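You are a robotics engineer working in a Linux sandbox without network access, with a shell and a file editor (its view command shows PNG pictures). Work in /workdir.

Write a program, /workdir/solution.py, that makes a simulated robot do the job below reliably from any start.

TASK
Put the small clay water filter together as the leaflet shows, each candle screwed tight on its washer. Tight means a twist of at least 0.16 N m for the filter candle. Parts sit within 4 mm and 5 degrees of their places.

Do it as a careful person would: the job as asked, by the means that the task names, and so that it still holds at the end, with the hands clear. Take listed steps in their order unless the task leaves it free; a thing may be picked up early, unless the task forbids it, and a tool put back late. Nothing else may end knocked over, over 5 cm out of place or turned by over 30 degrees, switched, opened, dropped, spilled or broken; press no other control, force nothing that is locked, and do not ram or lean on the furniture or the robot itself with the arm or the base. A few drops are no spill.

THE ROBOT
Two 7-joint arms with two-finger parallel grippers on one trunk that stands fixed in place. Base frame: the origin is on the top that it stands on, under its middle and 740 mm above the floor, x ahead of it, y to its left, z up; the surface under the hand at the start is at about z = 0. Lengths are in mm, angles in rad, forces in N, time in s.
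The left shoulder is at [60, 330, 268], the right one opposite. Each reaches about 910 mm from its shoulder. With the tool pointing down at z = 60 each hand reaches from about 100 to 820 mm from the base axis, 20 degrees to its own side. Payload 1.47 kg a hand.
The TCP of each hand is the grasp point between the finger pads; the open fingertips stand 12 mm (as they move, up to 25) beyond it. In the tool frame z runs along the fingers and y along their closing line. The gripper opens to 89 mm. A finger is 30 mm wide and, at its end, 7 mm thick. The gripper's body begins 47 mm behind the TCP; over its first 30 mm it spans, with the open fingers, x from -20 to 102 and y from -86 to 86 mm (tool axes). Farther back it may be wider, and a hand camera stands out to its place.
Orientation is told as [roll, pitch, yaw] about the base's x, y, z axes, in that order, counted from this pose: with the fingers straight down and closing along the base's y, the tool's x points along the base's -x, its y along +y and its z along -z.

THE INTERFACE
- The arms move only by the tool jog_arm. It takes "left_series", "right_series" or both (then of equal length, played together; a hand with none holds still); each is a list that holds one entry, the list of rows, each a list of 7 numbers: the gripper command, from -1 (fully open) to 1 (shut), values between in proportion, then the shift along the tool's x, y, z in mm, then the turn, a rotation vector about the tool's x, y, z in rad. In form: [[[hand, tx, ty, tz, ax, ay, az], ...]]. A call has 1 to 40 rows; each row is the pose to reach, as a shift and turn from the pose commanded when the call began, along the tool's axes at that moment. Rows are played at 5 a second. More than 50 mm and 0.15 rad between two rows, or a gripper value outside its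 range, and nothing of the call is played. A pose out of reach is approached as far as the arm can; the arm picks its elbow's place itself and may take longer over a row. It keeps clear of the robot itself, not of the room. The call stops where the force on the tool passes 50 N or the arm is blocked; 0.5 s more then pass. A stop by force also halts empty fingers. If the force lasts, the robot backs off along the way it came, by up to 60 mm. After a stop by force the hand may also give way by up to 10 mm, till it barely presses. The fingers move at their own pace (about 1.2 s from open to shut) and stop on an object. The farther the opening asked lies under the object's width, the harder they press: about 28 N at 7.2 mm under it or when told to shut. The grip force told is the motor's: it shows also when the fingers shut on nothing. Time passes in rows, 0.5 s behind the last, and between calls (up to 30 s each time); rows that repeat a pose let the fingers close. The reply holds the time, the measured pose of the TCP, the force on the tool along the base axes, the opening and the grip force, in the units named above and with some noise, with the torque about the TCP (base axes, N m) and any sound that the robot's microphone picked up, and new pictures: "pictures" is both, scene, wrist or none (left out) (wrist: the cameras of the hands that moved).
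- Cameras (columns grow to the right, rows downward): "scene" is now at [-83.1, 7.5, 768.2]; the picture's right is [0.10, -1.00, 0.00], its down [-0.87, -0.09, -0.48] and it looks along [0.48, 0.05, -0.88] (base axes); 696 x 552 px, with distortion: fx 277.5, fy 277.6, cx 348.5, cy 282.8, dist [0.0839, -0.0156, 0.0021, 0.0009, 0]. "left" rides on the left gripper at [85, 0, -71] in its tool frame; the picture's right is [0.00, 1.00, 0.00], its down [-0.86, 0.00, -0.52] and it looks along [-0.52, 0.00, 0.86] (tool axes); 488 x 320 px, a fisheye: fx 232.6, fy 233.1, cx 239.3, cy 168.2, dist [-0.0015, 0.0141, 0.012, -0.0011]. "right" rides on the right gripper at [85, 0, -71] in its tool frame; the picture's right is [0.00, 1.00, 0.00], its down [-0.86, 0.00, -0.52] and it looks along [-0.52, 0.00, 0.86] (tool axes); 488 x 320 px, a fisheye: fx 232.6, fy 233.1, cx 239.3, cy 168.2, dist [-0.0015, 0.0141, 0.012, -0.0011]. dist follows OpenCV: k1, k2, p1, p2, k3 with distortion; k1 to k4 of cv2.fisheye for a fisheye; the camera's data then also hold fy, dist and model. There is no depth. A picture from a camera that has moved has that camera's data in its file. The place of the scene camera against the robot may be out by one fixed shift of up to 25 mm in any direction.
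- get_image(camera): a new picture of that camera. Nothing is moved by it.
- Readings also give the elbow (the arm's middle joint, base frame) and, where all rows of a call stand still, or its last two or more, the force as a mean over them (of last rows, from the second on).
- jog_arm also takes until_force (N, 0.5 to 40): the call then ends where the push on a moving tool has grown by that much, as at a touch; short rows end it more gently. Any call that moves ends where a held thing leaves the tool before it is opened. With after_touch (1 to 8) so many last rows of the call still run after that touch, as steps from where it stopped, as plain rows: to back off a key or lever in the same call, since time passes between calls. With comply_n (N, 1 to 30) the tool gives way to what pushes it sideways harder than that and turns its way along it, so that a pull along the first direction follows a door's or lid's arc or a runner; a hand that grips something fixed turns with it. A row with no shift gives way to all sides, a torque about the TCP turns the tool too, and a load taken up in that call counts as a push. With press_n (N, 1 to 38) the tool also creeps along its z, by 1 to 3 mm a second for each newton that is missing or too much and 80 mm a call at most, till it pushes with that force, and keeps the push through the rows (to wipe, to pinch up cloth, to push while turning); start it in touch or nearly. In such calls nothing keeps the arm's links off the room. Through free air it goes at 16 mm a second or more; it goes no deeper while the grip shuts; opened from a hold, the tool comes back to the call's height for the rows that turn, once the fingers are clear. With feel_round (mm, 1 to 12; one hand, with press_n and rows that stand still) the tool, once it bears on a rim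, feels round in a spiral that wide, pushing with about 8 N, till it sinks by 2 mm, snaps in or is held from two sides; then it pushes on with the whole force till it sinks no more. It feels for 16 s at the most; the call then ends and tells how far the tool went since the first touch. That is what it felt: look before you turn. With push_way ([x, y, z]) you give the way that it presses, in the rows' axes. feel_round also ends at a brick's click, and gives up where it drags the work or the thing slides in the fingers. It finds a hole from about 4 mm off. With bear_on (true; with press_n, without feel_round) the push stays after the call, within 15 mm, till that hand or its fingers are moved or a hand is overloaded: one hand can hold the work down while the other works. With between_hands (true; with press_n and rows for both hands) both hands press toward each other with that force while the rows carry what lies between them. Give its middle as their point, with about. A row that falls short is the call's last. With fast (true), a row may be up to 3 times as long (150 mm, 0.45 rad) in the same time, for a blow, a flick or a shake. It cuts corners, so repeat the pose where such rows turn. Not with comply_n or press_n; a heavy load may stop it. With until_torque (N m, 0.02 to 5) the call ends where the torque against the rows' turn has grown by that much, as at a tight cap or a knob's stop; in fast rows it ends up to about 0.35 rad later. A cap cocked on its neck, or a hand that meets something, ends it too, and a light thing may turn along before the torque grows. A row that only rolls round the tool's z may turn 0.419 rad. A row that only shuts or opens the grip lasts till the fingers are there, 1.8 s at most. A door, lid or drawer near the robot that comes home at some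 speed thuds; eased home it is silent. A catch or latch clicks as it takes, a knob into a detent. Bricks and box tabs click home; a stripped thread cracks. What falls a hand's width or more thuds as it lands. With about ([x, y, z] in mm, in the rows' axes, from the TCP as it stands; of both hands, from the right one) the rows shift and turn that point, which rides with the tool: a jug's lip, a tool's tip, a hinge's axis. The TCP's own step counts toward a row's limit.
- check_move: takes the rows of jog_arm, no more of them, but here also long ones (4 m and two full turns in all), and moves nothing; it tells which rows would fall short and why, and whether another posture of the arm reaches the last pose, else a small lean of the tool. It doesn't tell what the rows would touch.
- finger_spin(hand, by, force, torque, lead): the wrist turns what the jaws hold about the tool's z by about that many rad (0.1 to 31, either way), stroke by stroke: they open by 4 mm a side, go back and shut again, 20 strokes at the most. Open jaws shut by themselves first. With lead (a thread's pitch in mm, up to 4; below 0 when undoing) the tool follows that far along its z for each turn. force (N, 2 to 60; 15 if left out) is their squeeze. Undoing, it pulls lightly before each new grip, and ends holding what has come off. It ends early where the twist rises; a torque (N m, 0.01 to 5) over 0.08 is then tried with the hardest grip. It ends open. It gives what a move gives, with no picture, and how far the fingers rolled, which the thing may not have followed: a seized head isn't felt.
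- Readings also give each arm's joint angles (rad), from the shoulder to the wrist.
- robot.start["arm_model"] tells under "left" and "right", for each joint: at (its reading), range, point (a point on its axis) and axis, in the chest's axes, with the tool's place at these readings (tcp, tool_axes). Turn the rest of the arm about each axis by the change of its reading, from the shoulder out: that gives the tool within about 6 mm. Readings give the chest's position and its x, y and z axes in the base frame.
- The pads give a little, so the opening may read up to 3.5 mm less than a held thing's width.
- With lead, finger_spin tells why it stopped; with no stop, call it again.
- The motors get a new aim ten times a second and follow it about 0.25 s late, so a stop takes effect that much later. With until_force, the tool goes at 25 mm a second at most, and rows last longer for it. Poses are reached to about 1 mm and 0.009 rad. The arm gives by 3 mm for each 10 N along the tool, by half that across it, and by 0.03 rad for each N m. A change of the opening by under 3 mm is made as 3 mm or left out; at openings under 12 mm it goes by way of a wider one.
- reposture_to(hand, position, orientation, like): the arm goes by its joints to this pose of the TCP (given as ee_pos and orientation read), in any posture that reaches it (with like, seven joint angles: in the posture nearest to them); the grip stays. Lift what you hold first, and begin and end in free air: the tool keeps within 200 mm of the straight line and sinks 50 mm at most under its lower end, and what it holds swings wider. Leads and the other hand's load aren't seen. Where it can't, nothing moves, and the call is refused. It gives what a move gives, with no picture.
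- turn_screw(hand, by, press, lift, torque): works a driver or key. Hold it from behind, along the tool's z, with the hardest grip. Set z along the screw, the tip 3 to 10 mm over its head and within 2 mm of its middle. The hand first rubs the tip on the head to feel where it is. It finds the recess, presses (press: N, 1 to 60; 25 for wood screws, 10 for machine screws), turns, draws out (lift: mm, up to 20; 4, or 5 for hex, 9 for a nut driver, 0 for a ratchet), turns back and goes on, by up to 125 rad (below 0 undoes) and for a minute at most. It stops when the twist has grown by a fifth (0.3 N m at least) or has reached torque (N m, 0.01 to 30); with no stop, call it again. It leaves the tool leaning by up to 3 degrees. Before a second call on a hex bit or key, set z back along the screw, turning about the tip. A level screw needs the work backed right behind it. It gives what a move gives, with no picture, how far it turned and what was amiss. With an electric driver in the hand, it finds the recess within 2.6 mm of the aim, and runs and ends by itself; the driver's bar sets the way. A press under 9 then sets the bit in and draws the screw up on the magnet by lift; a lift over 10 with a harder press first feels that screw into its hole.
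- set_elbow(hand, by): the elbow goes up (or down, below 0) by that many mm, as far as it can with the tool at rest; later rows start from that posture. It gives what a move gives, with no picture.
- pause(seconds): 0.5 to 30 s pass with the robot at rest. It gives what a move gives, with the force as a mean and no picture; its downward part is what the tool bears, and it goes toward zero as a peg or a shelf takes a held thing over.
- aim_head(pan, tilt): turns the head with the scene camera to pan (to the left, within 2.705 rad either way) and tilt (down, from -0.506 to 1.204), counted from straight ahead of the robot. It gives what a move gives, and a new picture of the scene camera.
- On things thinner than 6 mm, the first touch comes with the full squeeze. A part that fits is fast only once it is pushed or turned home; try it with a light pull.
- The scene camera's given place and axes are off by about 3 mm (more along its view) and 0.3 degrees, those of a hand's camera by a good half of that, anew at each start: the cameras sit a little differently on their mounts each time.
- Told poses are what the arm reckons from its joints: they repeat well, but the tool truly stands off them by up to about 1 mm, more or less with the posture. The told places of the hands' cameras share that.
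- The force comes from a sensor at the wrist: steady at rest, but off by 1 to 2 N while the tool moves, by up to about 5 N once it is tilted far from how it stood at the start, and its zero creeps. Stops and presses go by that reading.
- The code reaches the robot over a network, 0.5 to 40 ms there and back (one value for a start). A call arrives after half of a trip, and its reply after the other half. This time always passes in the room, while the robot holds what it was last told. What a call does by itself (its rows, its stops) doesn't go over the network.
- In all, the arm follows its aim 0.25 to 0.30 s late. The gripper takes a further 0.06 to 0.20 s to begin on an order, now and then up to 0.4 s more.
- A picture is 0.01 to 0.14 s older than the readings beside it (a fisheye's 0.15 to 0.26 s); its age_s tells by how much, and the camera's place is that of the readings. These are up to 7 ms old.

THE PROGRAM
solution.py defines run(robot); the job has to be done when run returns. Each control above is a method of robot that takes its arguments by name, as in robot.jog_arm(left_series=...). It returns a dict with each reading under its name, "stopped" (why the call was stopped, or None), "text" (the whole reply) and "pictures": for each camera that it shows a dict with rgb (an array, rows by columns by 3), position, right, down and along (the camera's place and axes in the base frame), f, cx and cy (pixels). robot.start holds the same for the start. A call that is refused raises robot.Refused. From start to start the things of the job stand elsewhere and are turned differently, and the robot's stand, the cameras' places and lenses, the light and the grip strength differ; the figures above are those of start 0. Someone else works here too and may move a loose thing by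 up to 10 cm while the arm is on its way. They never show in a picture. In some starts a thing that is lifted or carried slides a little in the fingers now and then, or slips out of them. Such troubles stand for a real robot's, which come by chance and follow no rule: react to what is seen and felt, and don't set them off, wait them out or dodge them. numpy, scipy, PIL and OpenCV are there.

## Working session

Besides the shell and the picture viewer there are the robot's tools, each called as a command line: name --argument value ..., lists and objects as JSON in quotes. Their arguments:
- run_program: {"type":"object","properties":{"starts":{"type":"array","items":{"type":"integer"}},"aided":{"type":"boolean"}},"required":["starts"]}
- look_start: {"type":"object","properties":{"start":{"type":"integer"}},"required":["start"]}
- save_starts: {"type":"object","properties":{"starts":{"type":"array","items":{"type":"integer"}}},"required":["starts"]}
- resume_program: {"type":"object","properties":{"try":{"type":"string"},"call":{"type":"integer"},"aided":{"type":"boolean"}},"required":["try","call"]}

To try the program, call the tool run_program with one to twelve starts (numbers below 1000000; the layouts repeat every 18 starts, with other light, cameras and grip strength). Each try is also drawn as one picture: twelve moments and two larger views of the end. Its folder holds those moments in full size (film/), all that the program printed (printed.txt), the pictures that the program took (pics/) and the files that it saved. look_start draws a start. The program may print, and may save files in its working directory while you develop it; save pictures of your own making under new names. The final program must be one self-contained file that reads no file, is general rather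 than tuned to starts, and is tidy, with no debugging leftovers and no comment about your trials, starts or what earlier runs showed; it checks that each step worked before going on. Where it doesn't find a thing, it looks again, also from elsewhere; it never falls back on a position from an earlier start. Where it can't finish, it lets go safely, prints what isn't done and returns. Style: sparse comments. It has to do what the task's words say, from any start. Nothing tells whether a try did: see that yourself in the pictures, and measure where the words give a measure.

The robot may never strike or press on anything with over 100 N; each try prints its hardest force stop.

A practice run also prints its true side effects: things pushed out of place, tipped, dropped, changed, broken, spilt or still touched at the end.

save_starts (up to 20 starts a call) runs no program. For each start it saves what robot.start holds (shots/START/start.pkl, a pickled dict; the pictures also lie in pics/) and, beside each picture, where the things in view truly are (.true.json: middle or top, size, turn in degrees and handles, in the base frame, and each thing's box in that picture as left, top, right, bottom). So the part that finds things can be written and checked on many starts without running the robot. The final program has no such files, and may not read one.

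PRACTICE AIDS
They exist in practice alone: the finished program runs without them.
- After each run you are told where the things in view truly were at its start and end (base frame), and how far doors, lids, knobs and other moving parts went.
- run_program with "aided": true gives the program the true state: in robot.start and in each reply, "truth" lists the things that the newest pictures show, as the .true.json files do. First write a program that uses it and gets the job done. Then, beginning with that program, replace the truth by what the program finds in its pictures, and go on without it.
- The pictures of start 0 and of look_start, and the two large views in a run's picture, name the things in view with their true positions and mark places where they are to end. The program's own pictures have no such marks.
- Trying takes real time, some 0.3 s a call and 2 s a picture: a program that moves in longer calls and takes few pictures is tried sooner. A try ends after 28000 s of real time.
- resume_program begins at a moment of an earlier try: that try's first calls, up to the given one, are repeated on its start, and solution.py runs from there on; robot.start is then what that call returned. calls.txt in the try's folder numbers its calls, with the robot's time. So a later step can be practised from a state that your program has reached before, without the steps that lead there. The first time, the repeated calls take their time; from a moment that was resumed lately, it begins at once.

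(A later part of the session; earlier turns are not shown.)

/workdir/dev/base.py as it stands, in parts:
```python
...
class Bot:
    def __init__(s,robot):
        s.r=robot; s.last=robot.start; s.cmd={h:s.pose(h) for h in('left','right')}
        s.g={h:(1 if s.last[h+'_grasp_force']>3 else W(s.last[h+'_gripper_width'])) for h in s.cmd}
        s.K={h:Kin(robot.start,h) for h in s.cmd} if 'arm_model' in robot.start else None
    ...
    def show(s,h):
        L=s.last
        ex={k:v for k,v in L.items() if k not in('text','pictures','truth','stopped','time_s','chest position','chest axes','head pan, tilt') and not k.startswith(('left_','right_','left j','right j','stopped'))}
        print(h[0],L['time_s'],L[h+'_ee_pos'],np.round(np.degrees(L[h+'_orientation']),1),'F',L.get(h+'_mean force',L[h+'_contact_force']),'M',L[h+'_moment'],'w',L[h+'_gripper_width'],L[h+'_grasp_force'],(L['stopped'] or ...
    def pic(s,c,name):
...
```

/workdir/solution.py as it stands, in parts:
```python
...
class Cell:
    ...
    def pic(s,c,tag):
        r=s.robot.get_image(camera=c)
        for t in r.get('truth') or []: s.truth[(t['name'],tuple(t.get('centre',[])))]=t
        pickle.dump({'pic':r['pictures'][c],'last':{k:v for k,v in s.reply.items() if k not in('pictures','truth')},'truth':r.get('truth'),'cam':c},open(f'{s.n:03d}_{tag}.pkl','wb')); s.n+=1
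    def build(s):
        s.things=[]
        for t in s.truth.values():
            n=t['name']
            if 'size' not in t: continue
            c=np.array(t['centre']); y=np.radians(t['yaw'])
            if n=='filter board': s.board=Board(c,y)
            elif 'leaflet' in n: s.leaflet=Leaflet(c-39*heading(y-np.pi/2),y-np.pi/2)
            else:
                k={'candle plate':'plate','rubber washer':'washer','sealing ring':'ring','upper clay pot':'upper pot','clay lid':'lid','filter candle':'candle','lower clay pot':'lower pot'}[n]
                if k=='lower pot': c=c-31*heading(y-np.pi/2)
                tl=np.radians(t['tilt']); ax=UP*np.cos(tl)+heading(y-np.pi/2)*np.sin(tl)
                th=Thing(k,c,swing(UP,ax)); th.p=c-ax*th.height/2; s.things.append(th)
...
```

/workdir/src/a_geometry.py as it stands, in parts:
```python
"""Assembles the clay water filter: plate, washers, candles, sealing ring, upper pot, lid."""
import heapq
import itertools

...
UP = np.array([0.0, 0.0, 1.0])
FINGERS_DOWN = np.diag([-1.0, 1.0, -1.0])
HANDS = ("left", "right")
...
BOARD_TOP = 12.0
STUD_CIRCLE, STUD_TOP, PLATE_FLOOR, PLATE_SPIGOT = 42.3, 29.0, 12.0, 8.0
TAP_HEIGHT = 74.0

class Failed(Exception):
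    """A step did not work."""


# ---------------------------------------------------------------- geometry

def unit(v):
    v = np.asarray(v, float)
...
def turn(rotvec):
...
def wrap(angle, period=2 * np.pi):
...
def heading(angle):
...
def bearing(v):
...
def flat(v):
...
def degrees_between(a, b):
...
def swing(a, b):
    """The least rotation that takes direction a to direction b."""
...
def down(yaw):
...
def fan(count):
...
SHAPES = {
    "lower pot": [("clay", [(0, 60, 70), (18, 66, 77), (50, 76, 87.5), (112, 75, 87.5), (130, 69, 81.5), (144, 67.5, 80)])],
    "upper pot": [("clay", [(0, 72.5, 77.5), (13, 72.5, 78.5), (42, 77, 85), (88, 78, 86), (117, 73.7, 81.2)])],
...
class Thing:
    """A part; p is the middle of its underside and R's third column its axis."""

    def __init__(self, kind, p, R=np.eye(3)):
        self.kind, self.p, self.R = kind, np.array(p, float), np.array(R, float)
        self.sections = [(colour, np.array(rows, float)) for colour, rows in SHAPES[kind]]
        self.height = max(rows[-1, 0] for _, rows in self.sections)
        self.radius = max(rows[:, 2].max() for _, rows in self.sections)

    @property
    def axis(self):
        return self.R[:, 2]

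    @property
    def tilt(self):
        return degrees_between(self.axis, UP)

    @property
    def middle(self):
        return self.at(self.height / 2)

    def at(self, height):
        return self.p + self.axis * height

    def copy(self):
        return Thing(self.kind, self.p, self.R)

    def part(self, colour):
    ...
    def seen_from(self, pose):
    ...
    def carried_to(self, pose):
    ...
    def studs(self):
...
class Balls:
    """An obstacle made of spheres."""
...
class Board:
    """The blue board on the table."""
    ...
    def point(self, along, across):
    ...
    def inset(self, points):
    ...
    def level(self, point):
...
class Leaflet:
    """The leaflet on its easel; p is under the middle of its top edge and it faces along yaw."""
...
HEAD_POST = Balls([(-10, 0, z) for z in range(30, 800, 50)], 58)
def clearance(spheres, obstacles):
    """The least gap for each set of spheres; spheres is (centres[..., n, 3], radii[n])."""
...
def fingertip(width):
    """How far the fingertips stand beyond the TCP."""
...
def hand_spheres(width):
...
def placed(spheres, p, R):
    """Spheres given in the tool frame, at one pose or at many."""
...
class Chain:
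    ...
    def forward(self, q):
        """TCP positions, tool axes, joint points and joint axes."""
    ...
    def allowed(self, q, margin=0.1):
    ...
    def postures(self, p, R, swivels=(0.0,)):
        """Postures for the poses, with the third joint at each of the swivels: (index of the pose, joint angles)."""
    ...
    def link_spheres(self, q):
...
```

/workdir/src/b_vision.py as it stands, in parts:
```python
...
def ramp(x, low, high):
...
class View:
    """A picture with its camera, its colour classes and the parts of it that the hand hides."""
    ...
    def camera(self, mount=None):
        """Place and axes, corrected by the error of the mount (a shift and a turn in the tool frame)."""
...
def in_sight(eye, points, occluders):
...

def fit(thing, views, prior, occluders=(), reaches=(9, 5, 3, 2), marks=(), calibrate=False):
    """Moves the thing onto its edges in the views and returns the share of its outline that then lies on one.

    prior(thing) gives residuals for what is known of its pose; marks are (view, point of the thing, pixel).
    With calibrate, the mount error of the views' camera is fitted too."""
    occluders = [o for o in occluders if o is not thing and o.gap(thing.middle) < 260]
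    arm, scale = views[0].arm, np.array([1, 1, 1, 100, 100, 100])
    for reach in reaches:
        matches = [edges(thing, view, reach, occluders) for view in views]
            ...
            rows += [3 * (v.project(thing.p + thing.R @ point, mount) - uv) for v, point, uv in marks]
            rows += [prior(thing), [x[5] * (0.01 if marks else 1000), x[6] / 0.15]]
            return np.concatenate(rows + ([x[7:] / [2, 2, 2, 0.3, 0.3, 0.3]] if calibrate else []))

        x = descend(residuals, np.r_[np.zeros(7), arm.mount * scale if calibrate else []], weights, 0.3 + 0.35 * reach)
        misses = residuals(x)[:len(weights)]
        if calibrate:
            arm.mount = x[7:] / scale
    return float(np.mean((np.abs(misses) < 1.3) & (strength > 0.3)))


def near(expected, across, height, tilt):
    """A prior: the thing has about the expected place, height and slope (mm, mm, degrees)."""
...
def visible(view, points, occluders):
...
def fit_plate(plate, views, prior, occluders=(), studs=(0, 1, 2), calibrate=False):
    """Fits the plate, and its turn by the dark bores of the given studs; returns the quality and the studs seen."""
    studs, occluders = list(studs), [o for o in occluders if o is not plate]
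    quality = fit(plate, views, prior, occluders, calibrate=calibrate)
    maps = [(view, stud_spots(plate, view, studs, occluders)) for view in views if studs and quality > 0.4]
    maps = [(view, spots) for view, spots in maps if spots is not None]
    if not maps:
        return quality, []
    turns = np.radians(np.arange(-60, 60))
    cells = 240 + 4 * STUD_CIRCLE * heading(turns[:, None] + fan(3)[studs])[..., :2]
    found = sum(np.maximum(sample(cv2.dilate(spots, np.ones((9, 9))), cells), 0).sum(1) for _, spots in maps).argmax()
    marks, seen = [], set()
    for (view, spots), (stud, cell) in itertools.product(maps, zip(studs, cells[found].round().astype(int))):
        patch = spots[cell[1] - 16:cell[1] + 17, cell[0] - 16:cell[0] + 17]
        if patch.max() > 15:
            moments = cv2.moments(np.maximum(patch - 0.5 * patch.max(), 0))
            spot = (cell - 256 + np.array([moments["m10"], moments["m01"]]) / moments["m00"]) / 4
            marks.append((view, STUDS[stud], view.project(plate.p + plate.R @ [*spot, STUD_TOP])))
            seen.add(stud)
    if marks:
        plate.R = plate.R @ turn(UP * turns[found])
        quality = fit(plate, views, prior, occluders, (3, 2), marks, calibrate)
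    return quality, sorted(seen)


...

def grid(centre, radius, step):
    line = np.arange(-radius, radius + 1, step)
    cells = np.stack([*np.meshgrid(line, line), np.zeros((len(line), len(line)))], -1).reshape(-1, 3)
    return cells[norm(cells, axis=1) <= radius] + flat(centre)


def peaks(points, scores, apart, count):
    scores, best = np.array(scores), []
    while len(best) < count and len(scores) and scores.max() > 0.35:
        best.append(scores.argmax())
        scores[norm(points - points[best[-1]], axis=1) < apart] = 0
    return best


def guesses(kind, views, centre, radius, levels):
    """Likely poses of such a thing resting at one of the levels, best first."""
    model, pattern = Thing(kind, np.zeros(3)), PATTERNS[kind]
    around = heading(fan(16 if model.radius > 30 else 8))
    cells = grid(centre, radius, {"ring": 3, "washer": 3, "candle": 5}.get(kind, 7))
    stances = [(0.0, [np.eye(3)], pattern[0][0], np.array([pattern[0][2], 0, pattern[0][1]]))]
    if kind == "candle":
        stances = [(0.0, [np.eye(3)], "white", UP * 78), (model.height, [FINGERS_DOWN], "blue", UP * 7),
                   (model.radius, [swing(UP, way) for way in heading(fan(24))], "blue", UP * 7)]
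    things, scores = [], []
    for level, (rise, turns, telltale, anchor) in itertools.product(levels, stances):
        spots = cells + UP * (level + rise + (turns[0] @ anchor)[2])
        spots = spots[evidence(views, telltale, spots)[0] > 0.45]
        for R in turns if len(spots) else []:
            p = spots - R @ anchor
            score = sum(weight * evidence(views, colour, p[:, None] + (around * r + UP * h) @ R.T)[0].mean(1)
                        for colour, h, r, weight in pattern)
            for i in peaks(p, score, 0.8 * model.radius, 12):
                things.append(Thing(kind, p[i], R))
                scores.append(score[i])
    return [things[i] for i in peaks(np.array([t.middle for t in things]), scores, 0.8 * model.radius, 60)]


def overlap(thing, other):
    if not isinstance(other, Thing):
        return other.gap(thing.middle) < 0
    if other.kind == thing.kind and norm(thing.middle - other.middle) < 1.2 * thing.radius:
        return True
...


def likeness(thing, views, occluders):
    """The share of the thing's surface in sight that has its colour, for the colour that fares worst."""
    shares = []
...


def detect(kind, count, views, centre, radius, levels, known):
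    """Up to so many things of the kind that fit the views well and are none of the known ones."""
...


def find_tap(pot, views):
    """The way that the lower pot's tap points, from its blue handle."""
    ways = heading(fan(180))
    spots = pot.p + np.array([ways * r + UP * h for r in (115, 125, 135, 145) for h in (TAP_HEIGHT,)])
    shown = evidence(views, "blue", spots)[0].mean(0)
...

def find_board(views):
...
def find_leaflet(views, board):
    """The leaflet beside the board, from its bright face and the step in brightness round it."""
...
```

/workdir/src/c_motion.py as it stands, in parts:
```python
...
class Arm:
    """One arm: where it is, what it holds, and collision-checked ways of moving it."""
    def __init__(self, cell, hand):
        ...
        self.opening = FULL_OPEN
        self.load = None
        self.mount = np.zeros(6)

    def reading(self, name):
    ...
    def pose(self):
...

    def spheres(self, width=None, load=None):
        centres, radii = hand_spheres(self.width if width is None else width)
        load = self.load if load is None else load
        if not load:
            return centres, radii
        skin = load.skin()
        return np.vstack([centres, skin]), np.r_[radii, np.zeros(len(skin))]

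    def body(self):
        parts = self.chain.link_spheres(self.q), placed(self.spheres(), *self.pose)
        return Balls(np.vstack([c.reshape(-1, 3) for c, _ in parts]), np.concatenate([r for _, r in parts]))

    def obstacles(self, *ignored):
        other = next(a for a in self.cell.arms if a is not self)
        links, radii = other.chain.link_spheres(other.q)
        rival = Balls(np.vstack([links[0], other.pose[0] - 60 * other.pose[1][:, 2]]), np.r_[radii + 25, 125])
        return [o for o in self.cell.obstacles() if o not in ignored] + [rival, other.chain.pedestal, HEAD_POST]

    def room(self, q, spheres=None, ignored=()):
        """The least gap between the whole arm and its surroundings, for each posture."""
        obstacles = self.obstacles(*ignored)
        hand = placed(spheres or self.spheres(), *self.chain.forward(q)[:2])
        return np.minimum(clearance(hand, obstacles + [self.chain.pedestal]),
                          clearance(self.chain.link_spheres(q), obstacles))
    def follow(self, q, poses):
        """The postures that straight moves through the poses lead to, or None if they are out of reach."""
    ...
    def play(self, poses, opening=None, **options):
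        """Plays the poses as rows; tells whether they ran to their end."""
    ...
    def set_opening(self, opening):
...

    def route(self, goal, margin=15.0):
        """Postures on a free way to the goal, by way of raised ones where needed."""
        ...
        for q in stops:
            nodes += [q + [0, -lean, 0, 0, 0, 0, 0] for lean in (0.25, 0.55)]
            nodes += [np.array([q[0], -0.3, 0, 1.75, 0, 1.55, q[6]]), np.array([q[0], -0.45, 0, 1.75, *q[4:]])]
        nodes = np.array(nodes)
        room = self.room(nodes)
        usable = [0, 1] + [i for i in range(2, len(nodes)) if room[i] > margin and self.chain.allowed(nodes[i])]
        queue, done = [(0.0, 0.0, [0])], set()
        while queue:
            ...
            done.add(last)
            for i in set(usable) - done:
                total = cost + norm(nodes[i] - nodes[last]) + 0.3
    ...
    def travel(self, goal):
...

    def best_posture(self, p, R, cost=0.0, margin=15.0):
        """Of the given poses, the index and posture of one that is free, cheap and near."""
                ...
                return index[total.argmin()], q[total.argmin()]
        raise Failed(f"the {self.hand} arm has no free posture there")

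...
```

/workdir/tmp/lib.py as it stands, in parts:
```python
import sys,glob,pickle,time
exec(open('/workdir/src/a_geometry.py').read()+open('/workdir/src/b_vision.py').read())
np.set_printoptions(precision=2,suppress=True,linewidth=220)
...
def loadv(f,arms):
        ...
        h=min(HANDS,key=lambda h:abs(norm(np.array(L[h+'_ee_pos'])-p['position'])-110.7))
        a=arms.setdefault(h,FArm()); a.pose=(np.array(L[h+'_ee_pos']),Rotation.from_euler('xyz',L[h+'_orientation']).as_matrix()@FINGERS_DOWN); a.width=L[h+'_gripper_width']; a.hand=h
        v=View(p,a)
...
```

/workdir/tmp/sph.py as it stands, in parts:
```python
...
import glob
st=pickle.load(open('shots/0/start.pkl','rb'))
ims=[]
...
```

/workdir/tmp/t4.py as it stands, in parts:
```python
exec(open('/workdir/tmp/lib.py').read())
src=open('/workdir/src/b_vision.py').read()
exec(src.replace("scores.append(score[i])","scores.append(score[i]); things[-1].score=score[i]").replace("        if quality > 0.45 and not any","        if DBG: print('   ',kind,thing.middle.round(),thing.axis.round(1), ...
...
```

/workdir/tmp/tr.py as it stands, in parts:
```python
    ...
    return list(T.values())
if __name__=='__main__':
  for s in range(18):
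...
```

```bash
cd /workdir && python - <<'EOF'
s=open('src/b_vision.py').read()
s=s.replace('''    return float(np.mean((np.abs(misses) < 1.3) & (strength > 0.3)))
''','''    hits = (np.abs(misses) < 0.65 * reaches[-1]) & (strength > 0.3)
    by_view = np.split(hits, np.cumsum([len(m) for m in matches])[:-1])
    return float(min([hits.sum() / (len(hits) + 6)] + [part.mean() + 0.25 for part in by_view if len(part) > 20]))
''')
a=s.index('def grid(centre'); b=s.index('def peaks')
s=s[:a]+'''def grid(centre, radius, step):
    line = np.arange(-radius, radius + 1, step)
    cells = np.stack([*np.meshgrid(line, line), np.zeros((len(line), len(line)))], -1).reshape(-1, 3)
    return cells[norm(cells, axis=1) <= radius] + flat(centre)


'''+s[b:]
s=s.replace('''def guesses(kind, views, centre, radius, levels):
    """Likely poses of such a thing resting at one of the levels, best first."""''','''def guesses(kind, views, area, levels):
    """Likely poses of such a thing resting at one of the levels, best first; area(step) gives the places to try."""''')
s=s.replace('''cells = grid(centre, radius, {"ring": 3, "washer": 3, "candle": 5}.get(kind, 7))''','''cells = area({"ring": 3, "washer": 3, "candle": 5}.get(kind, 7))''')
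s=s.replace('''    return [things[i] for i in peaks(np.array([t.middle for t in things]), scores, 0.8 * model.radius, 60)]''',
'''    return [(scores[i], things[i]) for i in peaks(np.array([t.middle for t in things]), scores, 0.5 * model.radius, 80)]''')
a=s.index('def overlap'); b=s.index('def likeness')
s=s[:a]+'''def overlap(thing, other, depth=9.0):
    if isinstance(other, Thing):
        alike = other.kind == thing.kind or min(thing.radius, other.radius) > 30
        if alike and norm(thing.middle - other.middle) < min(60, 1.2 * thing.radius) or thing.gap(other.skin()).min() < -depth:
            return True
    return other.gap(np.vstack([thing.skin(), thing.middle])).min() < -depth


'''+s[b:]
a=s.index('def detect'); b=s.index('def find_tap')
s=s[:a]+'''def detect(kind, count, views, area, levels, known):
    """Up to so many things of the kind that fit the views well and are none of the known ones."""
    found, doubtful, tries = [], [], 0
    for score, thing in guesses(kind, views, area, levels):
        if len(found) == count or tries == 4 * count + 3:
            break
        others = [o for o in known + found if o.gap(thing.middle) < 260]
        if any(overlap(thing, o, 15) for o in others):
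            continue
        close = sorted(views, key=lambda v: norm(v.camera()[0] - thing.middle))
        close = [v for v in close if visible(v, thing.skin(), others).mean() > 0.35][:3]
        if not close:
            continue
        tries += 1
        quality = fit(thing, close, near(thing, 30, 3, 4 if kind == "candle" else 2), others, (12, 7, 4, 3))
        quality *= ramp(likeness(thing, close, others), 0.2, 0.6) * ramp(score, -0.2, 0.65)
        if quality > 0.45 and not any(overlap(thing, o) for o in others):
            found += [thing] * bool(quality > 0.72)
            doubtful.append((quality, thing))
    for _, thing in sorted(doubtful, key=lambda pair: -pair[0]):
        if len(found) < count and not any(overlap(thing, o) for o in found):
            found.append(thing)
    return found


'''+s[b:]
s=s.replace('''    spots = pot.p + np.array([ways * r + UP * h for r in (115, 125, 135, 145) for h in (TAP_HEIGHT,)])''','''    spots = pot.p + np.array([ways * r + UP * TAP_HEIGHT for r in (120, 130, 140, 148)])''')
open('src/b_vision.py','w').write(s)

m=open('src/c_motion.py').read()
m=m.replace('''        self.load = None
        self.mount = np.zeros(6)
''','''        self.held = self.load = None
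        self.mount = np.zeros(6)
        picture, (p, R) = cell.robot.start["pictures"][hand], self.pose
        self.eye, self.sight = R.T @ (np.array(picture["position"]) - p), R.T @ unit(picture["along"])
''')
m=m.replace('''    def spheres(self, width=None, load=None):
        centres, radii = hand_spheres(self.width if width is None else width)
        load = self.load if load is None else load
        if not load:
            return centres, radii
        skin = load.skin()
        return np.vstack([centres, skin]), np.r_[radii, np.zeros(len(skin))]

    def body(self):
        parts = self.chain.link_spheres(self.q), placed(self.spheres(), *self.pose)
        return Balls(np.vstack([c.reshape(-1, 3) for c, _ in parts]), np.concatenate([r for _, r in parts]))

    def obstacles(self, *ignored):
''','''    @property
    def carried(self):
        return self.load.carried_to(self.pose)

    def spheres(self):
        centres, radii = hand_spheres(self.width)
        skin = self.load.skin() if self.load else np.zeros((0, 3))
        return np.vstack([centres, skin]), np.r_[radii, np.zeros(len(skin))]

    def obstacles(self):
''')
m=m.replace("return [o for o in self.cell.obstacles() if o not in ignored] + [rival, other.chain.pedestal, HEAD_POST]","return self.cell.obstacles() + [rival, other.chain.pedestal, HEAD_POST]")
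m=m.replace('''    def room(self, q, spheres=None, ignored=()):
        """The least gap between the whole arm and its surroundings, for each posture."""
        obstacles = self.obstacles(*ignored)
        hand = placed(spheres or self.spheres(), *self.chain.forward(q)[:2])
''','''    def room(self, q):
        """The least gap between the whole arm and its surroundings, for each posture."""
        obstacles = self.obstacles()
        hand = placed(self.spheres(), *self.chain.forward(q)[:2])
''')
m=m.replace('''    def route(self''','''    def trim(self, point, goal, tolerance=0.3):
        """Corrects by what a point of the tool falls short of its goal."""
        for _ in range(4):
            p, R = self.pose
            error = flat(goal - p - R @ point)
            if norm(error) < tolerance:
                break
            self.shift(0.8 * error)

    def rise(self, least=30):
        """Straight up, till the hand and its load are clear."""
        p, R = self.aim
        q, best = self.q, (-np.inf, 0)
        for height in range(10, 220, 10):
            path = self.follow(q, [(p + UP * height, R)])
            if path is None:
                break
            q = path[-1]
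            best = max(best, (min(self.room(q)[0], 20) + min(0, height - least) * 10 - height / 100, height))
            if height >= least and best[0] > 15:
                break
        if not self.shift(UP * best[1], step=20):
            raise Failed(f"the {self.hand} hand was stopped going up")

    def route(self''')
m=m.replace('''            nodes += [q + [0, -lean, 0, 0, 0, 0, 0] for lean in (0.25, 0.55)]
''','''            nodes += [q + [0, -lean, 0, 0, 0, lean * level, 0] for lean in (0.25, 0.55) for level in (0, 1)]
''')
m=m.replace('''        usable = [0, 1] + [i for i in range(2, len(nodes)) if room[i] > margin and self.chain.allowed(nodes[i])]
''','''        fit_to_use = (room > margin) & self.chain.allowed(nodes)
        if self.load and self.load.radius > 30:
            fit_to_use &= self.chain.forward(nodes)[1][:, 2, 2] < -0.97
        usable = {0, 1, *np.flatnonzero(fit_to_use).tolist()}
''').replace("for i in set(usable) - done:","for i in usable - done:")
a=m.index('    def best_posture')
m=m[:a]+'''    def choices(self, p, R, cost, margin, q_cost=None):
        """Free postures for the poses, as (index of the pose, joint angles), the cheap and near ones first."""
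        for swivels in ((0.0,), (-0.5, 0.5), (-1.0, 1.0)) if len(p) else ():
            index, q = self.chain.postures(p, R, swivels)
            if len(q):
                room = self.room(q)
                total = cost[index] + 0.3 * norm(q - self.q, axis=1) + np.maximum(0, 30 - room) / 15
                total += q_cost(q) if q_cost else 0
                yield from [(index[i], q[i]) for i in np.argsort(total) if room[i] > margin][:25]

    def go(self, p, R, cost, margin=15.0):
        """Goes to the best of the poses."""
        for _, q in self.choices(p, R, cost, margin):
            return self.travel(q)
        raise Failed(f"the {self.hand} arm has no free posture there")

    def approach(self, p, R, cost, back, opening, q_cost=None):
        """The best of the poses that can be reached straight from back of it: its index and the posture back of it."""
        obstacles, hand = self.obstacles(), hand_spheres(opening)
        back = np.broadcast_to(back, p.shape)
        nearby = [o for o in obstacles if o.gap(p).min() < 300]
        gap = np.min([clearance(placed(hand, p + back * k + UP * 4, R), nearby) for k in (0, 0.2, 0.45, 0.7)], 0)
        cost = np.where(gap > 1.5, cost + np.maximum(0, 10 - gap) / 4, np.inf)
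        keep = np.argsort(cost)[:min(400, np.isfinite(cost).sum())]
        for i, q in self.choices((p + back)[keep], R[keep], cost[keep], 4, q_cost):
            i = keep[i]
            path = self.follow(q, [(p[i], R[i]), (p[i] + UP * 40, R[i])])
            if path is not None and clearance(self.chain.link_spheres(path), obstacles).min() > 4:
                return i, q
        raise Blocked(f"the {self.hand} hand has no free way in")

    def park(self):
        side = np.sign(self.chain.shoulder[1])
        ways = side * np.array([0.4, 0.2, 0.0])
        p = flat(self.chain.shoulder) + 240 * heading(ways) + UP * 440
        if norm(self.pose[0] - p, axis=1).min() > 30:
            self.go(p, np.array([down(way + np.pi) for way in ways]), np.arange(3.0))

    def look(self):
        self.cell.reply = self.robot.pause(seconds=0.5)
        return View(self.robot.get_image(camera=self.hand)["pictures"][self.hand], self)

    def view(self, points, distance, slant=0.0, unlike=(), occluders=(), yaws=fan(12)):
        """A picture of the points from about that far, that many degrees from above, and from another side than unlike."""
        target = points.mean(0)
        tilts = (0,) if self.load and self.load.radius > 30 else (0, 0.27, 0.54) if slant < 30 else (-0.3, 0, 0.27)
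        sides = (0, -0.55, 0.55) if self.load and self.load.radius > 30 else (0,)
        yaw, tilt, pitch, side, far = np.transpose(list(itertools.product(
            yaws, tilts, (-0.1, 0.08, 0.26, 0.42), sides, (0.85, 1, 1.3, 1.7))))
        R = turn(yaw[:, None] * UP) @ FINGERS_DOWN @ turn(tilt[:, None] * [0, 1, 0])
        ways = np.einsum("nij,njk,k->ni", R, turn(np.column_stack([side, pitch, 0 * side])), self.sight)
        eyes = target - ways * distance * far[:, None]
        p = eyes - R @ self.eye
        cost = np.abs(degrees_between(ways, -UP) - slant) / 15 + 3 * np.abs(pitch - 0.15) + np.abs(side) + 4 * np.abs(np.log(far))
        for view in unlike:
            cost += np.maximum(0, 25 + 0.7 * slant - degrees_between(ways, target - view.camera()[0])) / 6
        keep = np.argsort(cost)[:400]
        p, R, eyes, points = p[keep], R[keep], eyes[keep], points[::1 + len(points) // 16]
        local = (points - p[:, None]) @ R
        seen = in_sight(self.eye, local, [Balls(*hand_spheres(self.width))] + [self.load] * bool(self.load))
        seen &= in_sight(eyes[:, None], points + 0 * local, [o for o in occluders if o.gap(target) < 200])
        ray = unit(local - self.eye)
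        seen &= (np.abs(ray @ np.cross([0, 1, 0], self.sight)) < 0.6) & (ray @ self.sight > 0.6)
        self.go(p, R, cost[keep] + 8 * (1 - seen.mean(1)), 20)
        return self.look()
'''
open('src/c_motion.py','w').write(m)
g=open('src/a_geometry.py').read()
g=g.replace('''    """A step did not work."""
''','''    """A step did not work."""


class Blocked(Failed):
    """There is no room for the hand."""
''')
open('src/a_geometry.py','w').write(g)
EOF
cat > src/d_cell.py <<'EOF'


# ---------------------------------------------------------------- finding, taking and putting down

COUNTS = {"lower pot": 1, "upper pot": 1, "lid": 1, "plate": 1, "ring": 1, "washer": 3, "candle": 3}
RACK_TOP = 19.0

Grip = collections.namedtuple("Grip", "radius height lean opening squeeze width release")
GRIPS = {
    "plate": Grip(82.0, 39.5, 0.0, 28, 0, 4.5, 24),
    "washer": Grip(0.0, 23.0, 0.0, 48, 27, 34, 46),
    "candle": Grip(0.0, 80.0, 0.0, 64, 0, 44, 56),
    "ring": Grip(73.8, 23.5, 0.0, 32, 4, 11.5, 22),
    "upper pot": Grip(78.6, 110.0, 0.16, 40, 0, 9.5, 26),
    "lid": Grip(0.0, 52.0, 0.0, 56, 0, 28, 50),
}


def upright_grasps(thing, board):
    """Grasps from above, round the middle or across the wall: TCP positions, tool axes and costs."""
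    grip, frame = GRIPS[thing.kind], swing(UP, thing.axis) if thing.tilt > 3 else np.eye(3)
    around, flip = np.transpose(list(itertools.product(fan(24), (-1, 1) if grip.radius else (1,))))
    out = heading(around + bearing(board.axes[0]))
    p = thing.middle + (out * grip.radius + UP * (grip.height - thing.height / 2)) @ frame.T
    R = frame @ turn(np.cross(out, UP) * grip.lean) @ turn((bearing(out) + flip * np.pi / 2)[:, None] * UP) @ FINGERS_DOWN
    # The washers' slat and the ring's sticks run along the board.
    beside_rack = {"washer": np.cos(around), "ring": np.sin(2 * around)}.get(thing.kind, 0 * around)
    return p, R, 12 * np.abs(beside_rack)


def candle_grasps(candle):
    """Grasps across a candle in any pose; cheap ones allow it to be stood on its blue end."""
    ways = [-UP * np.cos(tilt) + heading(yaw) * np.sin(tilt) for tilt in np.radians(np.arange(0.1, 56, 9)) for yaw in fan(36)]
    z = np.array(ways + ways)
    y = unit(np.cross(z, candle.axis)) * np.repeat([1, -1], len(ways))[:, None]
    x, slant = np.cross(y, z), degrees_between(z, -candle.axis)
    height = np.interp(slant, [0, 35, 60, 120, 145, 180], [69, 58, 48, 43, 33, 22])
    p = candle.p + height[:, None] * candle.axis - 11 * z
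    camera_on_top = x @ candle.axis > 0
    awkward = np.where(camera_on_top, np.maximum(0, slant - 62) / 10 + 8 * (slant > 84), np.maximum(0, slant - 42) / 6 + 8 * (slant > 56))
    cost = np.minimum(awkward, 9) + degrees_between(z, -UP) / 30 + 10 * np.abs(y[:, 2])
    keep = np.abs(y[:, 2]) < 0.35
    return p[keep], np.stack([x, y, z], -1)[keep], cost[keep]


def in_jaws(expected, pose):
    """A prior for a held thing: the jaws fix its place and slope along their closing line, and it may slide otherwise."""
    before, grip = expected.seen_from(pose), GRIPS[expected.kind]

    def prior(thing):
        now = thing.seen_from(pose)
        if grip.radius:
            spot = expected.p + expected.R @ (before.R.T @ (fingertip(grip.width) * UP / 2 - before.p))
            slid = pose[1].T @ (thing.p + thing.R @ expected.R.T @ (spot - expected.p) - spot)
            return np.r_[slid / [3, 0.7, 2], (now.axis - before.axis) / [0.1, 0.05, 1]]
        slid = now.middle - before.middle
        return np.r_[slid[[0, 2]] / [5, 2], now.middle[1] / 0.3, now.axis[1] / 0.01, (now.axis - before.axis) / 0.08]
    return prior


class Cell:
    """The robot, what it knows of the things before it, and how it takes and puts down any of them."""

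    def __init__(self, robot):
        self.robot, self.reply = robot, robot.start
        self.board = self.leaflet = self.tap = None
        self.things, self.mounted = [], []
        self.arms = [Arm(self, hand) for hand in HANDS]

    def the(self, kind):
        return next(t for t in self.things if t.kind == kind)

    def loose(self, kind):
        return [t for t in self.things if t.kind == kind and t not in self.mounted]

    def standing(self):
        """Everything that isn't in a hand."""
        found = [t for t in self.things if all(t is not arm.held for arm in self.arms)]
        if self.tap is not None:
            pot = self.the("lower pot")
            found.append(Balls([pot.p + self.tap * r + UP * h for r, h in ((100, 45), (122, 45), (122, 66), (140, 70))], 20))
        return found + [self.leaflet] * bool(self.leaflet)

    def obstacles(self):
        return self.standing() + [self.board] * bool(self.board)

    def occluders(self, thing):
        return [o for o in self.standing() if o is not thing] + [a.carried for a in self.arms if a.held not in (None, thing)]

    def arm_for(self, thing):
        """The arm that holds the thing or else is nearer to it, with the other one out of its way."""
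        arm = min(self.arms, key=lambda a: (a.held is not thing, norm(a.chain.shoulder - thing.middle)))
        return self.use(arm)

    def use(self, arm):
        for other in self.arms:
            if other is not arm:
                other.park()
        return arm

    # ---- looking

    def area(self, centre=None, radius=800):
        def cells(step):
            spots = grid(self.board.centre if centre is None else centre, radius, step)
            return spots[self.board.inset(spots) > -260]
        return cells

    def levels(self, kind):
        return [RACK_TOP - 2] if kind in ("washer", "ring") else [0.0, BOARD_TOP] if kind == "candle" else [BOARD_TOP]

    def sweep(self, stations, distance=430):
        """Pictures of these places on and round the board, each by the nearer arm."""
        views = []
        for arm in self.arms[::-1]:
            for spot in stations:
                if norm(arm.chain.shoulder - spot) < 60 + min(norm(a.chain.shoulder - spot) for a in self.arms):
                    with contextlib.suppress(Blocked):
                        views.append(self.use(arm).view(spot + 60 * heading(fan(4)), distance))
        return views

    def find_missing(self, views, kinds, area=None):
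        for kind in kinds:
            missing = COUNTS[kind] - sum(t.kind == kind for t in self.things)
            if missing:
                known = self.standing() + [arm.chain.pedestal for arm in self.arms]
                self.things += detect(kind, missing, views, area or self.area(), self.levels(kind), known)

    def lacks(self, kinds):
        return [kind for kind in kinds if sum(t.kind == kind for t in self.things) < COUNTS[kind]]

    def hunt(self, kinds):
        """Looks all over the board and round it till nothing of these kinds is missing."""
        for across, distance in ((0, 430), (-170, 340), (170, 340), (-280, 400), (280, 400)):
            if self.lacks(kinds):
                stations = [self.board.point(along, across) for along in range(-440, 600, 200)]
                self.find_missing(self.sweep(stations, distance), kinds)
        if self.lacks(kinds):
            raise Failed(f"can't find the {self.lacks(kinds)[0]}")

    def survey(self):
        for arm in self.arms:
            arm.park()
        views = [View(self.robot.get_image(camera="scene")["pictures"]["scene"])]
        for pan in (0.5, -0.5, None):
            self.board = find_board(views)
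            if self.board or pan is None:
                break
            views.append(View(self.robot.aim_head(pan=pan, tilt=1.0)["pictures"]["scene"]))
        if not self.board:
            raise Failed("can't find the board")
        self.leaflet = find_leaflet(views, self.board)
        views = self.sweep([self.board.point(along, 0) for along in (-330, -110, 110, 330, 520)])
        self.board = find_board(views) or self.board
        self.leaflet = find_leaflet(views, self.board) or self.leaflet
        large = ["lower pot", "upper pot", "lid", "plate"]
        self.find_missing(views, large)
        self.hunt(large)
        self.tap = find_tap(self.the("lower pot"), views)
        for arm in self.arms[::-1]:
            self.calibrate(self.use(arm))
        for thing in self.things:
            self.measure(thing, [v for v in views if norm(v.camera()[0] - thing.middle) < 560], loosely=True)
        self.find_missing(views, COUNTS)

    def calibrate(self, arm):
        """Finds how the hand's camera truly sits, from pictures of one flat thing all round."""
        for thing in sorted([self.the("plate"), self.the("lid")] * 2, key=lambda t: norm(t.p - arm.chain.shoulder)):
            self.observe(arm, thing)
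            facing = bearing(thing.p - arm.chain.shoulder) + np.pi
            views = [arm.view(thing.skin(), distance, slant, (), self.occluders(thing), facing + way + np.array([-0.3, 0, 0.3]))
                     for way, distance, slant in ((2.3, 210, 15), (0.8, 300, 30), (-0.8, 210, 15), (-2.3, 300, 30))]
            trial = Thing(thing.kind, flat(thing.p) + UP * self.board.level(thing.p))
            fitter = fit_plate if thing.kind == "plate" else fit
            quality = fitter(trial, views, near(trial, 30, 0.5, 0.3), self.occluders(thing), calibrate=True)
            if np.ravel(quality[0] if thing.kind == "plate" else quality)[0] > 0.75:
                thing.p, thing.R = trial.p, trial.R
                return
            arm.mount = np.zeros(6)

    def measure(self, thing, views, loosely=False):
        """Updates the thing from the views; tells whether they show it about where it was."""
        trial, occluders = thing.copy(), self.occluders(thing)
        if loosely:
            prior = near(thing, 30, 6, 5 if thing.kind == "candle" else 3)
        else:
            prior = near(thing, 30, 0.7, 0.4)
        if thing.kind == "plate":
            free = [i for i, stud in enumerate(thing.studs) if all(t.gap(stud) > 0 for t in self.mounted if t.kind == "candle")]
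            quality, self.studs_seen = fit_plate(trial, views, prior, occluders, free)
        else:
            quality = fit(trial, views, prior, occluders, (16, 9, 5, 3, 2))
        if quality < 0.6 or likeness(trial, views, occluders) < 0.5:
            return False
        self.shift(thing, trial)
        return True

    def shift(self, thing, to):
        """Takes note of a thing's new pose; what is mounted on the plate goes with it."""
        for rider in self.mounted if thing.kind == "plate" else ():
            if rider.radius < 30:
                moved = rider.seen_from((thing.p, thing.R)).carried_to((to.p, to.R))
                rider.p, rider.R = moved.p, moved.R
        thing.p, thing.R = to.p.copy(), to.R.copy()

    def picture(self, arm, thing, slant=0.0, unlike=()):
        return arm.view(thing.skin(), 165 + 1.1 * thing.radius, slant, unlike, self.occluders(thing))

    def observe(self, arm, thing):
        """Looks at the thing, and for it if it isn't where it was; returns the views that show it."""
        views = [self.picture(arm, thing)]
        if self.measure(thing, views) or self.measure(thing, views, loosely=True):
            return views
        views = [arm.view(thing.middle + 90 * heading(fan(6)), 340)]
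        views.append(arm.view(thing.middle + 90 * heading(fan(6)), 340, 20, views))
        levels = {*self.levels(thing.kind), self.board.level(thing.p), 0.0}
        if self.mounted:
            levels.add(self.the("plate").at(PLATE_FLOOR)[2])
        for found in detect(thing.kind, 1, views, self.area(thing.middle, 220), levels, self.occluders(thing)):
            self.shift(thing, found)
            views = [self.picture(arm, thing)]
            if self.measure(thing, views, loosely=True):
                return views
        raise Lost(thing)

    def check_load(self, arm):
        """Measures how the thing lies in the hand; returns the view."""
        view, thing = arm.look(), arm.held
        self.check_grip(arm)
        p, R = arm.pose
        slides = [(0, 0, 0), (0, 8, 0), (0, 0, 0.25), (0, 0, -0.25), (8, 0, 0), (-8, 0, 0), (0, 15, 0), (0, 0, 0.55), (0, 0, -0.55)]
        best = 0.0, None
        for x, z, pitch in slides:
            pivot = p + R[:, 2] * 12
            trial = arm.carried.seen_from((pivot, R)).carried_to((pivot + R @ [x, 0, z], R @ turn([0, pitch, 0])))
            quality = fit(trial, [view], in_jaws(trial, arm.pose), self.occluders(thing), (14, 8, 5, 3, 2))
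            best = max(best, (quality, trial), key=lambda pair: pair[0])
            if quality > 0.8:
                break
        if best[0] < 0.5:
            raise Askew(f"can't make out the {thing.kind} in the hand")
        arm.load = best[1].seen_from(arm.pose)
        return view

    def check_grip(self, arm):
        if arm.held and arm.width < GRIPS[arm.held.kind].width - 3.5:
            thing = arm.held
            arm.held = arm.load = None
            raise Failed(f"the {thing.kind} slipped out of the hand")

    # ---- handling

    def pick(self, arm, thing, from_above=True):
        grip = GRIPS[thing.kind]
        arm.set_opening(grip.opening)
        views = self.observe(arm, thing)
        for _ in range(3):
            if from_above and thing.tilt > 25:
                raise Failed(f"the {thing.kind} has fallen over")
            p, R, cost = upright_grasps(thing, self.board) if from_above else candle_grasps(thing)
            i, q = arm.approach(p, R, cost, -75 * R[:, :, 2], grip.opening)
            arm.travel(q)
            planned = thing.copy()
            views.append(arm.look())
            if not self.measure(thing, views, loosely=True):
                views = self.observe(arm, thing)
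            elif norm(thing.middle - planned.middle) < 5 and degrees_between(thing.axis, planned.axis) < 5:
                break
        else:
            raise Failed(f"the {thing.kind} won't stay put")
        if from_above:
            if abs(thing.p[2] - RACK_TOP) < 2.5 and thing.kind in ("washer", "ring"):
                thing.p[2] = RACK_TOP
            p, R = (x[i] for x in upright_grasps(thing, self.board)[:2])
        else:
            correction = swing(planned.axis, thing.axis)
            p, R = thing.middle + correction @ (p[i] - planned.middle), correction @ R[i]
        clear = arm.line(p - 45 * R[:, 2], R, settle=0) and arm.line(p, R, step=5, until_force=4)
        if not clear:
            short = norm(arm.pose[0] - p)
            arm.shift(-R[:, 2] * (1.5 if short < 5 else 50))
            if short >= 5:
                raise Failed(f"the hand met something on its way to the {thing.kind}")
        arm.set_opening(grip.squeeze)
        if abs(arm.width - grip.width) > 3.5:
            arm.set_opening(grip.opening)
            arm.shift(-50 * R[:, 2])
            raise Failed(f"the grasp missed the {thing.kind}")
        arm.held, arm.load = thing, thing.seen_from(arm.pose)
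        arm.rise()
        self.check_load(arm)

    def hover(self, arm, seats, rise, axis=UP, spins=fan(24), cost=0.0, q_cost=None):
        """Carries the load to that high over the best of the seats, ready to go down; returns that seat."""
        seats, load = np.atleast_2d(seats), arm.load
        R = np.tile(swing(UP, axis) @ turn(spins[:, None] * UP) @ load.R.T, (len(seats), 1, 1))
        seats, cost = (np.repeat(x, len(spins), 0) for x in (seats, np.broadcast_to(cost, len(seats))))
        cost = cost + degrees_between(R[:, :, 2], -UP) / 15
        i, q = arm.approach(seats - R @ load.p, R, cost, UP * rise, GRIPS[load.kind].release, q_cost)
        arm.travel(q)
        return seats[i]

    def align(self, arm, seat, height, axis=UP, tolerance=0.4):
        """Holds the load that high over the seat, with its axis as asked."""
        R = swing(arm.carried.axis, axis) @ arm.pose[1]
        if not arm.line(seat + UP * height - R @ arm.load.p, R, step=5, until_force=5):
            arm.shift(UP * 10)
            raise Failed(f"the {arm.load.kind} met something on its way down")
        arm.trim(arm.load.p, seat, tolerance)

    def lower(self, arm, seat, force=3.0, beyond=3.0):
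        """Lowers the load till it bears; returns how high over the seat it has stopped."""
        arm.shift(UP * (seat[2] - beyond - arm.carried.p[2]), step=2, until_force=force)
        self.check_grip(arm)
        return arm.carried.p[2] - seat[2]

    def let_go(self, arm, back=45):
        thing, self.last_pose = arm.held, arm.pose
        self.shift(thing, arm.carried)
        arm.held = arm.load = None
        arm.set_opening(GRIPS[thing.kind].release)
        arm.shift(-back * arm.aim[1][:, 2], step=15)
        arm.rise(0)

    def free_spots(self, arm, radius):
        """Places on the board with room round them, and what each costs."""
        spots = grid(self.board.centre, 460, 20) + UP * BOARD_TOP
        spots = spots[self.board.inset(spots) > radius + 15]
        gap = np.min([o.gap(spots + UP * h) for o in self.standing() for h in (10, 50, 90)], 0) - radius
        cost = np.maximum(0, 75 - gap) / 12 + np.abs(norm(flat(spots - arm.chain.shoulder), axis=1) - 450) / 100
        best = peaks(spots, np.where(gap > 25, 100 - cost, 0), 50, 8)
        return spots[best], cost[best]
EOF
cat > src/e_steps.py <<'EOF'


# ---------------------------------------------------------------- the leaflet's steps

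PITCH, TIGHT = 2.0, 0.3
PLATE_SEAT, WASHER_SQUASHED, RING_THICK = 137.0, 3.5, 4.5


class Job(Cell):

    def attempt(self, step, *args, tries=6):
        for tries_left in reversed(range(tries)):
            try:
                return step(*args)
            except Failed as failure:
                if not tries_left:
                    raise
                print(f"{failure}; trying again")
                self.recover(failure, tries_left)

    def recover(self, failure, tries_left):
        for arm in self.arms:
            with contextlib.suppress(Failed):
                self.check_grip(arm)
            if arm.room(arm.q)[0] < 15:
                with contextlib.suppress(Failed):
                    arm.rise(0)
            if arm.held and (isinstance(failure, (Askew, Blocked)) or tries_left % 3 == 0):
                with contextlib.suppress(Failed):
                    self.put_back(arm)
        if isinstance(failure, Lost):
            self.things.remove(failure.thing)

    def put_back(self, arm):
        home = arm.held.copy()
        self.hover(arm, home.p, 50, home.axis)
        self.lower(arm, home.p, beyond=15)
        self.let_go(arm)

    def next_of(self, kind, key):
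        """The one in a hand, or else the first loose one by the key."""
        held = [arm.held for arm in self.arms if arm.held and arm.held.kind == kind]
        if not held and not self.loose(kind):
            self.hunt([kind])
        return held[0] if held else min(self.loose(kind), key=key)

    def fetch(self, kind):
        """Takes a loose thing of the kind, unless it is in a hand already; returns the arm."""
        thing = self.next_of(kind, lambda t: norm(t.p - self.the("lower pot").p))
        arm = self.arm_for(thing)
        if not arm.held:
            self.pick(arm, thing)
        return arm

    def inspect(self, arm, thing):
        """Two slanting views of a thing from different sides."""
        views = [self.picture(arm, thing, 40)]
        return views + [self.picture(arm, thing, 40, views)]

    # ---- candles are stood on their blue ends first, since they may roll off and are screwed in from above

    def ready(self, candle):
        others = [o for o in self.standing() if o is not candle]
        return (candle.tilt < 8 and self.board.inset(candle.p) > 30 and min(o.gap(candle.middle) for o in others) > 45
                and min(norm(flat(candle.p - arm.chain.shoulder)) for arm in self.arms) < 620)

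    def stand_candles(self):
        for _ in range(12):
            if all(self.ready(candle) for candle in self.loose("candle")):
                if not self.lacks(["candle"]):
                    return
                self.hunt(["candle"])
            else:
                self.attempt(self.stand_a_candle)
        raise Failed("the candles won't stand")

    def stand_a_candle(self):
        arm = next((arm for arm in self.arms if arm.held), None) or self.take_a_candle()
        if not arm:
            return
        candle, (spots, cost) = arm.held, self.free_spots(arm, 45)
        try:
            axis, seat = UP, self.hover(arm, spots, 70, cost=cost, spins=fan(16))
        except Blocked:
            axis = unit(flat(arm.chain.shoulder - spots[0]))
            seat = self.hover(arm, spots + UP * candle.radius - axis * candle.height / 2, 70, axis, cost=cost)
        self.check_load(arm)
        self.align(arm, seat, 10, axis, 3)
        if self.lower(arm, seat, beyond=6) > 5:
            arm.shift(UP * 20)
            raise Failed("the candle came down on something")
        self.let_go(arm, 60)
        self.observe(arm, candle)

    def take_a_candle(self):
        candles = [candle for candle in self.loose("candle") if not self.ready(candle)]
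        candles.sort(key=lambda candle: (candle.tilt > 8, abs(self.board.inset(candle.middle))))
        for candle in candles:
            arm = self.arm_for(candle)
            try:
                self.pick(arm, candle, from_above=False)
                return arm
            except Blocked:
                if candle is candles[-1]:
                    raise

    # ---- plate

    def place_plate(self):
        arm = self.fetch("plate")
        plate, pot = arm.held, self.the("lower pot")
        self.observe(arm, pot)
        seat = pot.at(0) * [1, 1, 0] + UP * (BOARD_TOP + PLATE_SEAT)
        self.hover(arm, seat, 45, spins=bearing(-self.tap) + PLATE_LEAD + fan(3))
        self.check_load(arm)
        self.align(arm, seat, 14)
        if self.lower(arm, seat) > 3:
            arm.shift(UP * 20)
            raise Failed("the plate doesn't go into the pot's mouth")
        self.let_go(arm)
        self.shift(plate, Thing("plate", flat(plate.p) + UP * seat[2], turn(UP * bearing(plate.R[:, 0]))))
        if not self.measure(plate, self.inspect(arm, plate), loosely=True):
            raise Failed("the plate isn't on the pot")
        if plate.tilt > 2 or norm(plate.p - seat) > 5:
            raise Failed("the plate sits askew")
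        self.shift(plate, Thing("plate", plate.p, turn(UP * bearing(plate.R[:, 0]))))
        self.mounted.append(plate)

    def sight_stud(self, arm, stud):
        """Measures the plate with this stud in sight; returns the views."""
        plate, views = self.the("plate"), []
        for _ in range(3):
            top = plate.studs[stud] + UP
            views.append(arm.view(top + 6 * heading(fan(4)), 170, 10, views, self.occluders(plate)))
            if self.measure(plate, views[-1:]) and stud in self.studs_seen:
                return views[-1:]
        self.observe(arm, plate)
        raise Failed("can't see the stud")

    # ---- washers

    def place_washer(self, stud):
        arm = self.fetch("washer")
        washer, plate = arm.held, self.the("plate")
        views = self.sight_stud(arm, stud)
        self.hover(arm, plate.studs[stud] - UP * STUD_LENGTH, 55)
        self.measure(plate, views + [self.check_load(arm)])
        seat = plate.studs[stud] - UP * STUD_LENGTH
        if not self.feel_on(arm, seat, STUD_LENGTH, 4.5):
            raise Failed("the washer doesn't go onto its stud")
        self.let_go(arm)
        self.shift(washer, Thing("washer", seat))
        if not self.measure(washer, [arm.look(), self.picture(arm, washer)], loosely=True):
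            raise Failed("the washer isn't on its stud")
        if washer.tilt > 6 or norm(washer.p - seat) > 3:
            raise Failed("the washer sits askew")
        self.mounted.append(washer)

    def feel_on(self, arm, seat, length, enough):
        """Lowers the load over a stud that stands so high over the seat, trying a little aside where it catches."""
        for aside in np.vstack([np.zeros(3), 0.9 * heading(fan(6)), 1.9 * heading(fan(8))]):
            self.align(arm, seat + aside, length + 3, tolerance=0.25)
            if self.lower(arm, seat) < enough:
                return True
            arm.shift(UP * (seat[2] + length + 3 - arm.carried.p[2]))
            self.check_load(arm)
        arm.shift(UP * 30)
        return False

    # ---- candles

    def mount_candle(self, stud):
        if not any(arm.held for arm in self.arms):
            self.stand_candles()
        candle, plate = self.next_of("candle", lambda t: -norm(t.p - self.the("plate").p)), self.the("plate")
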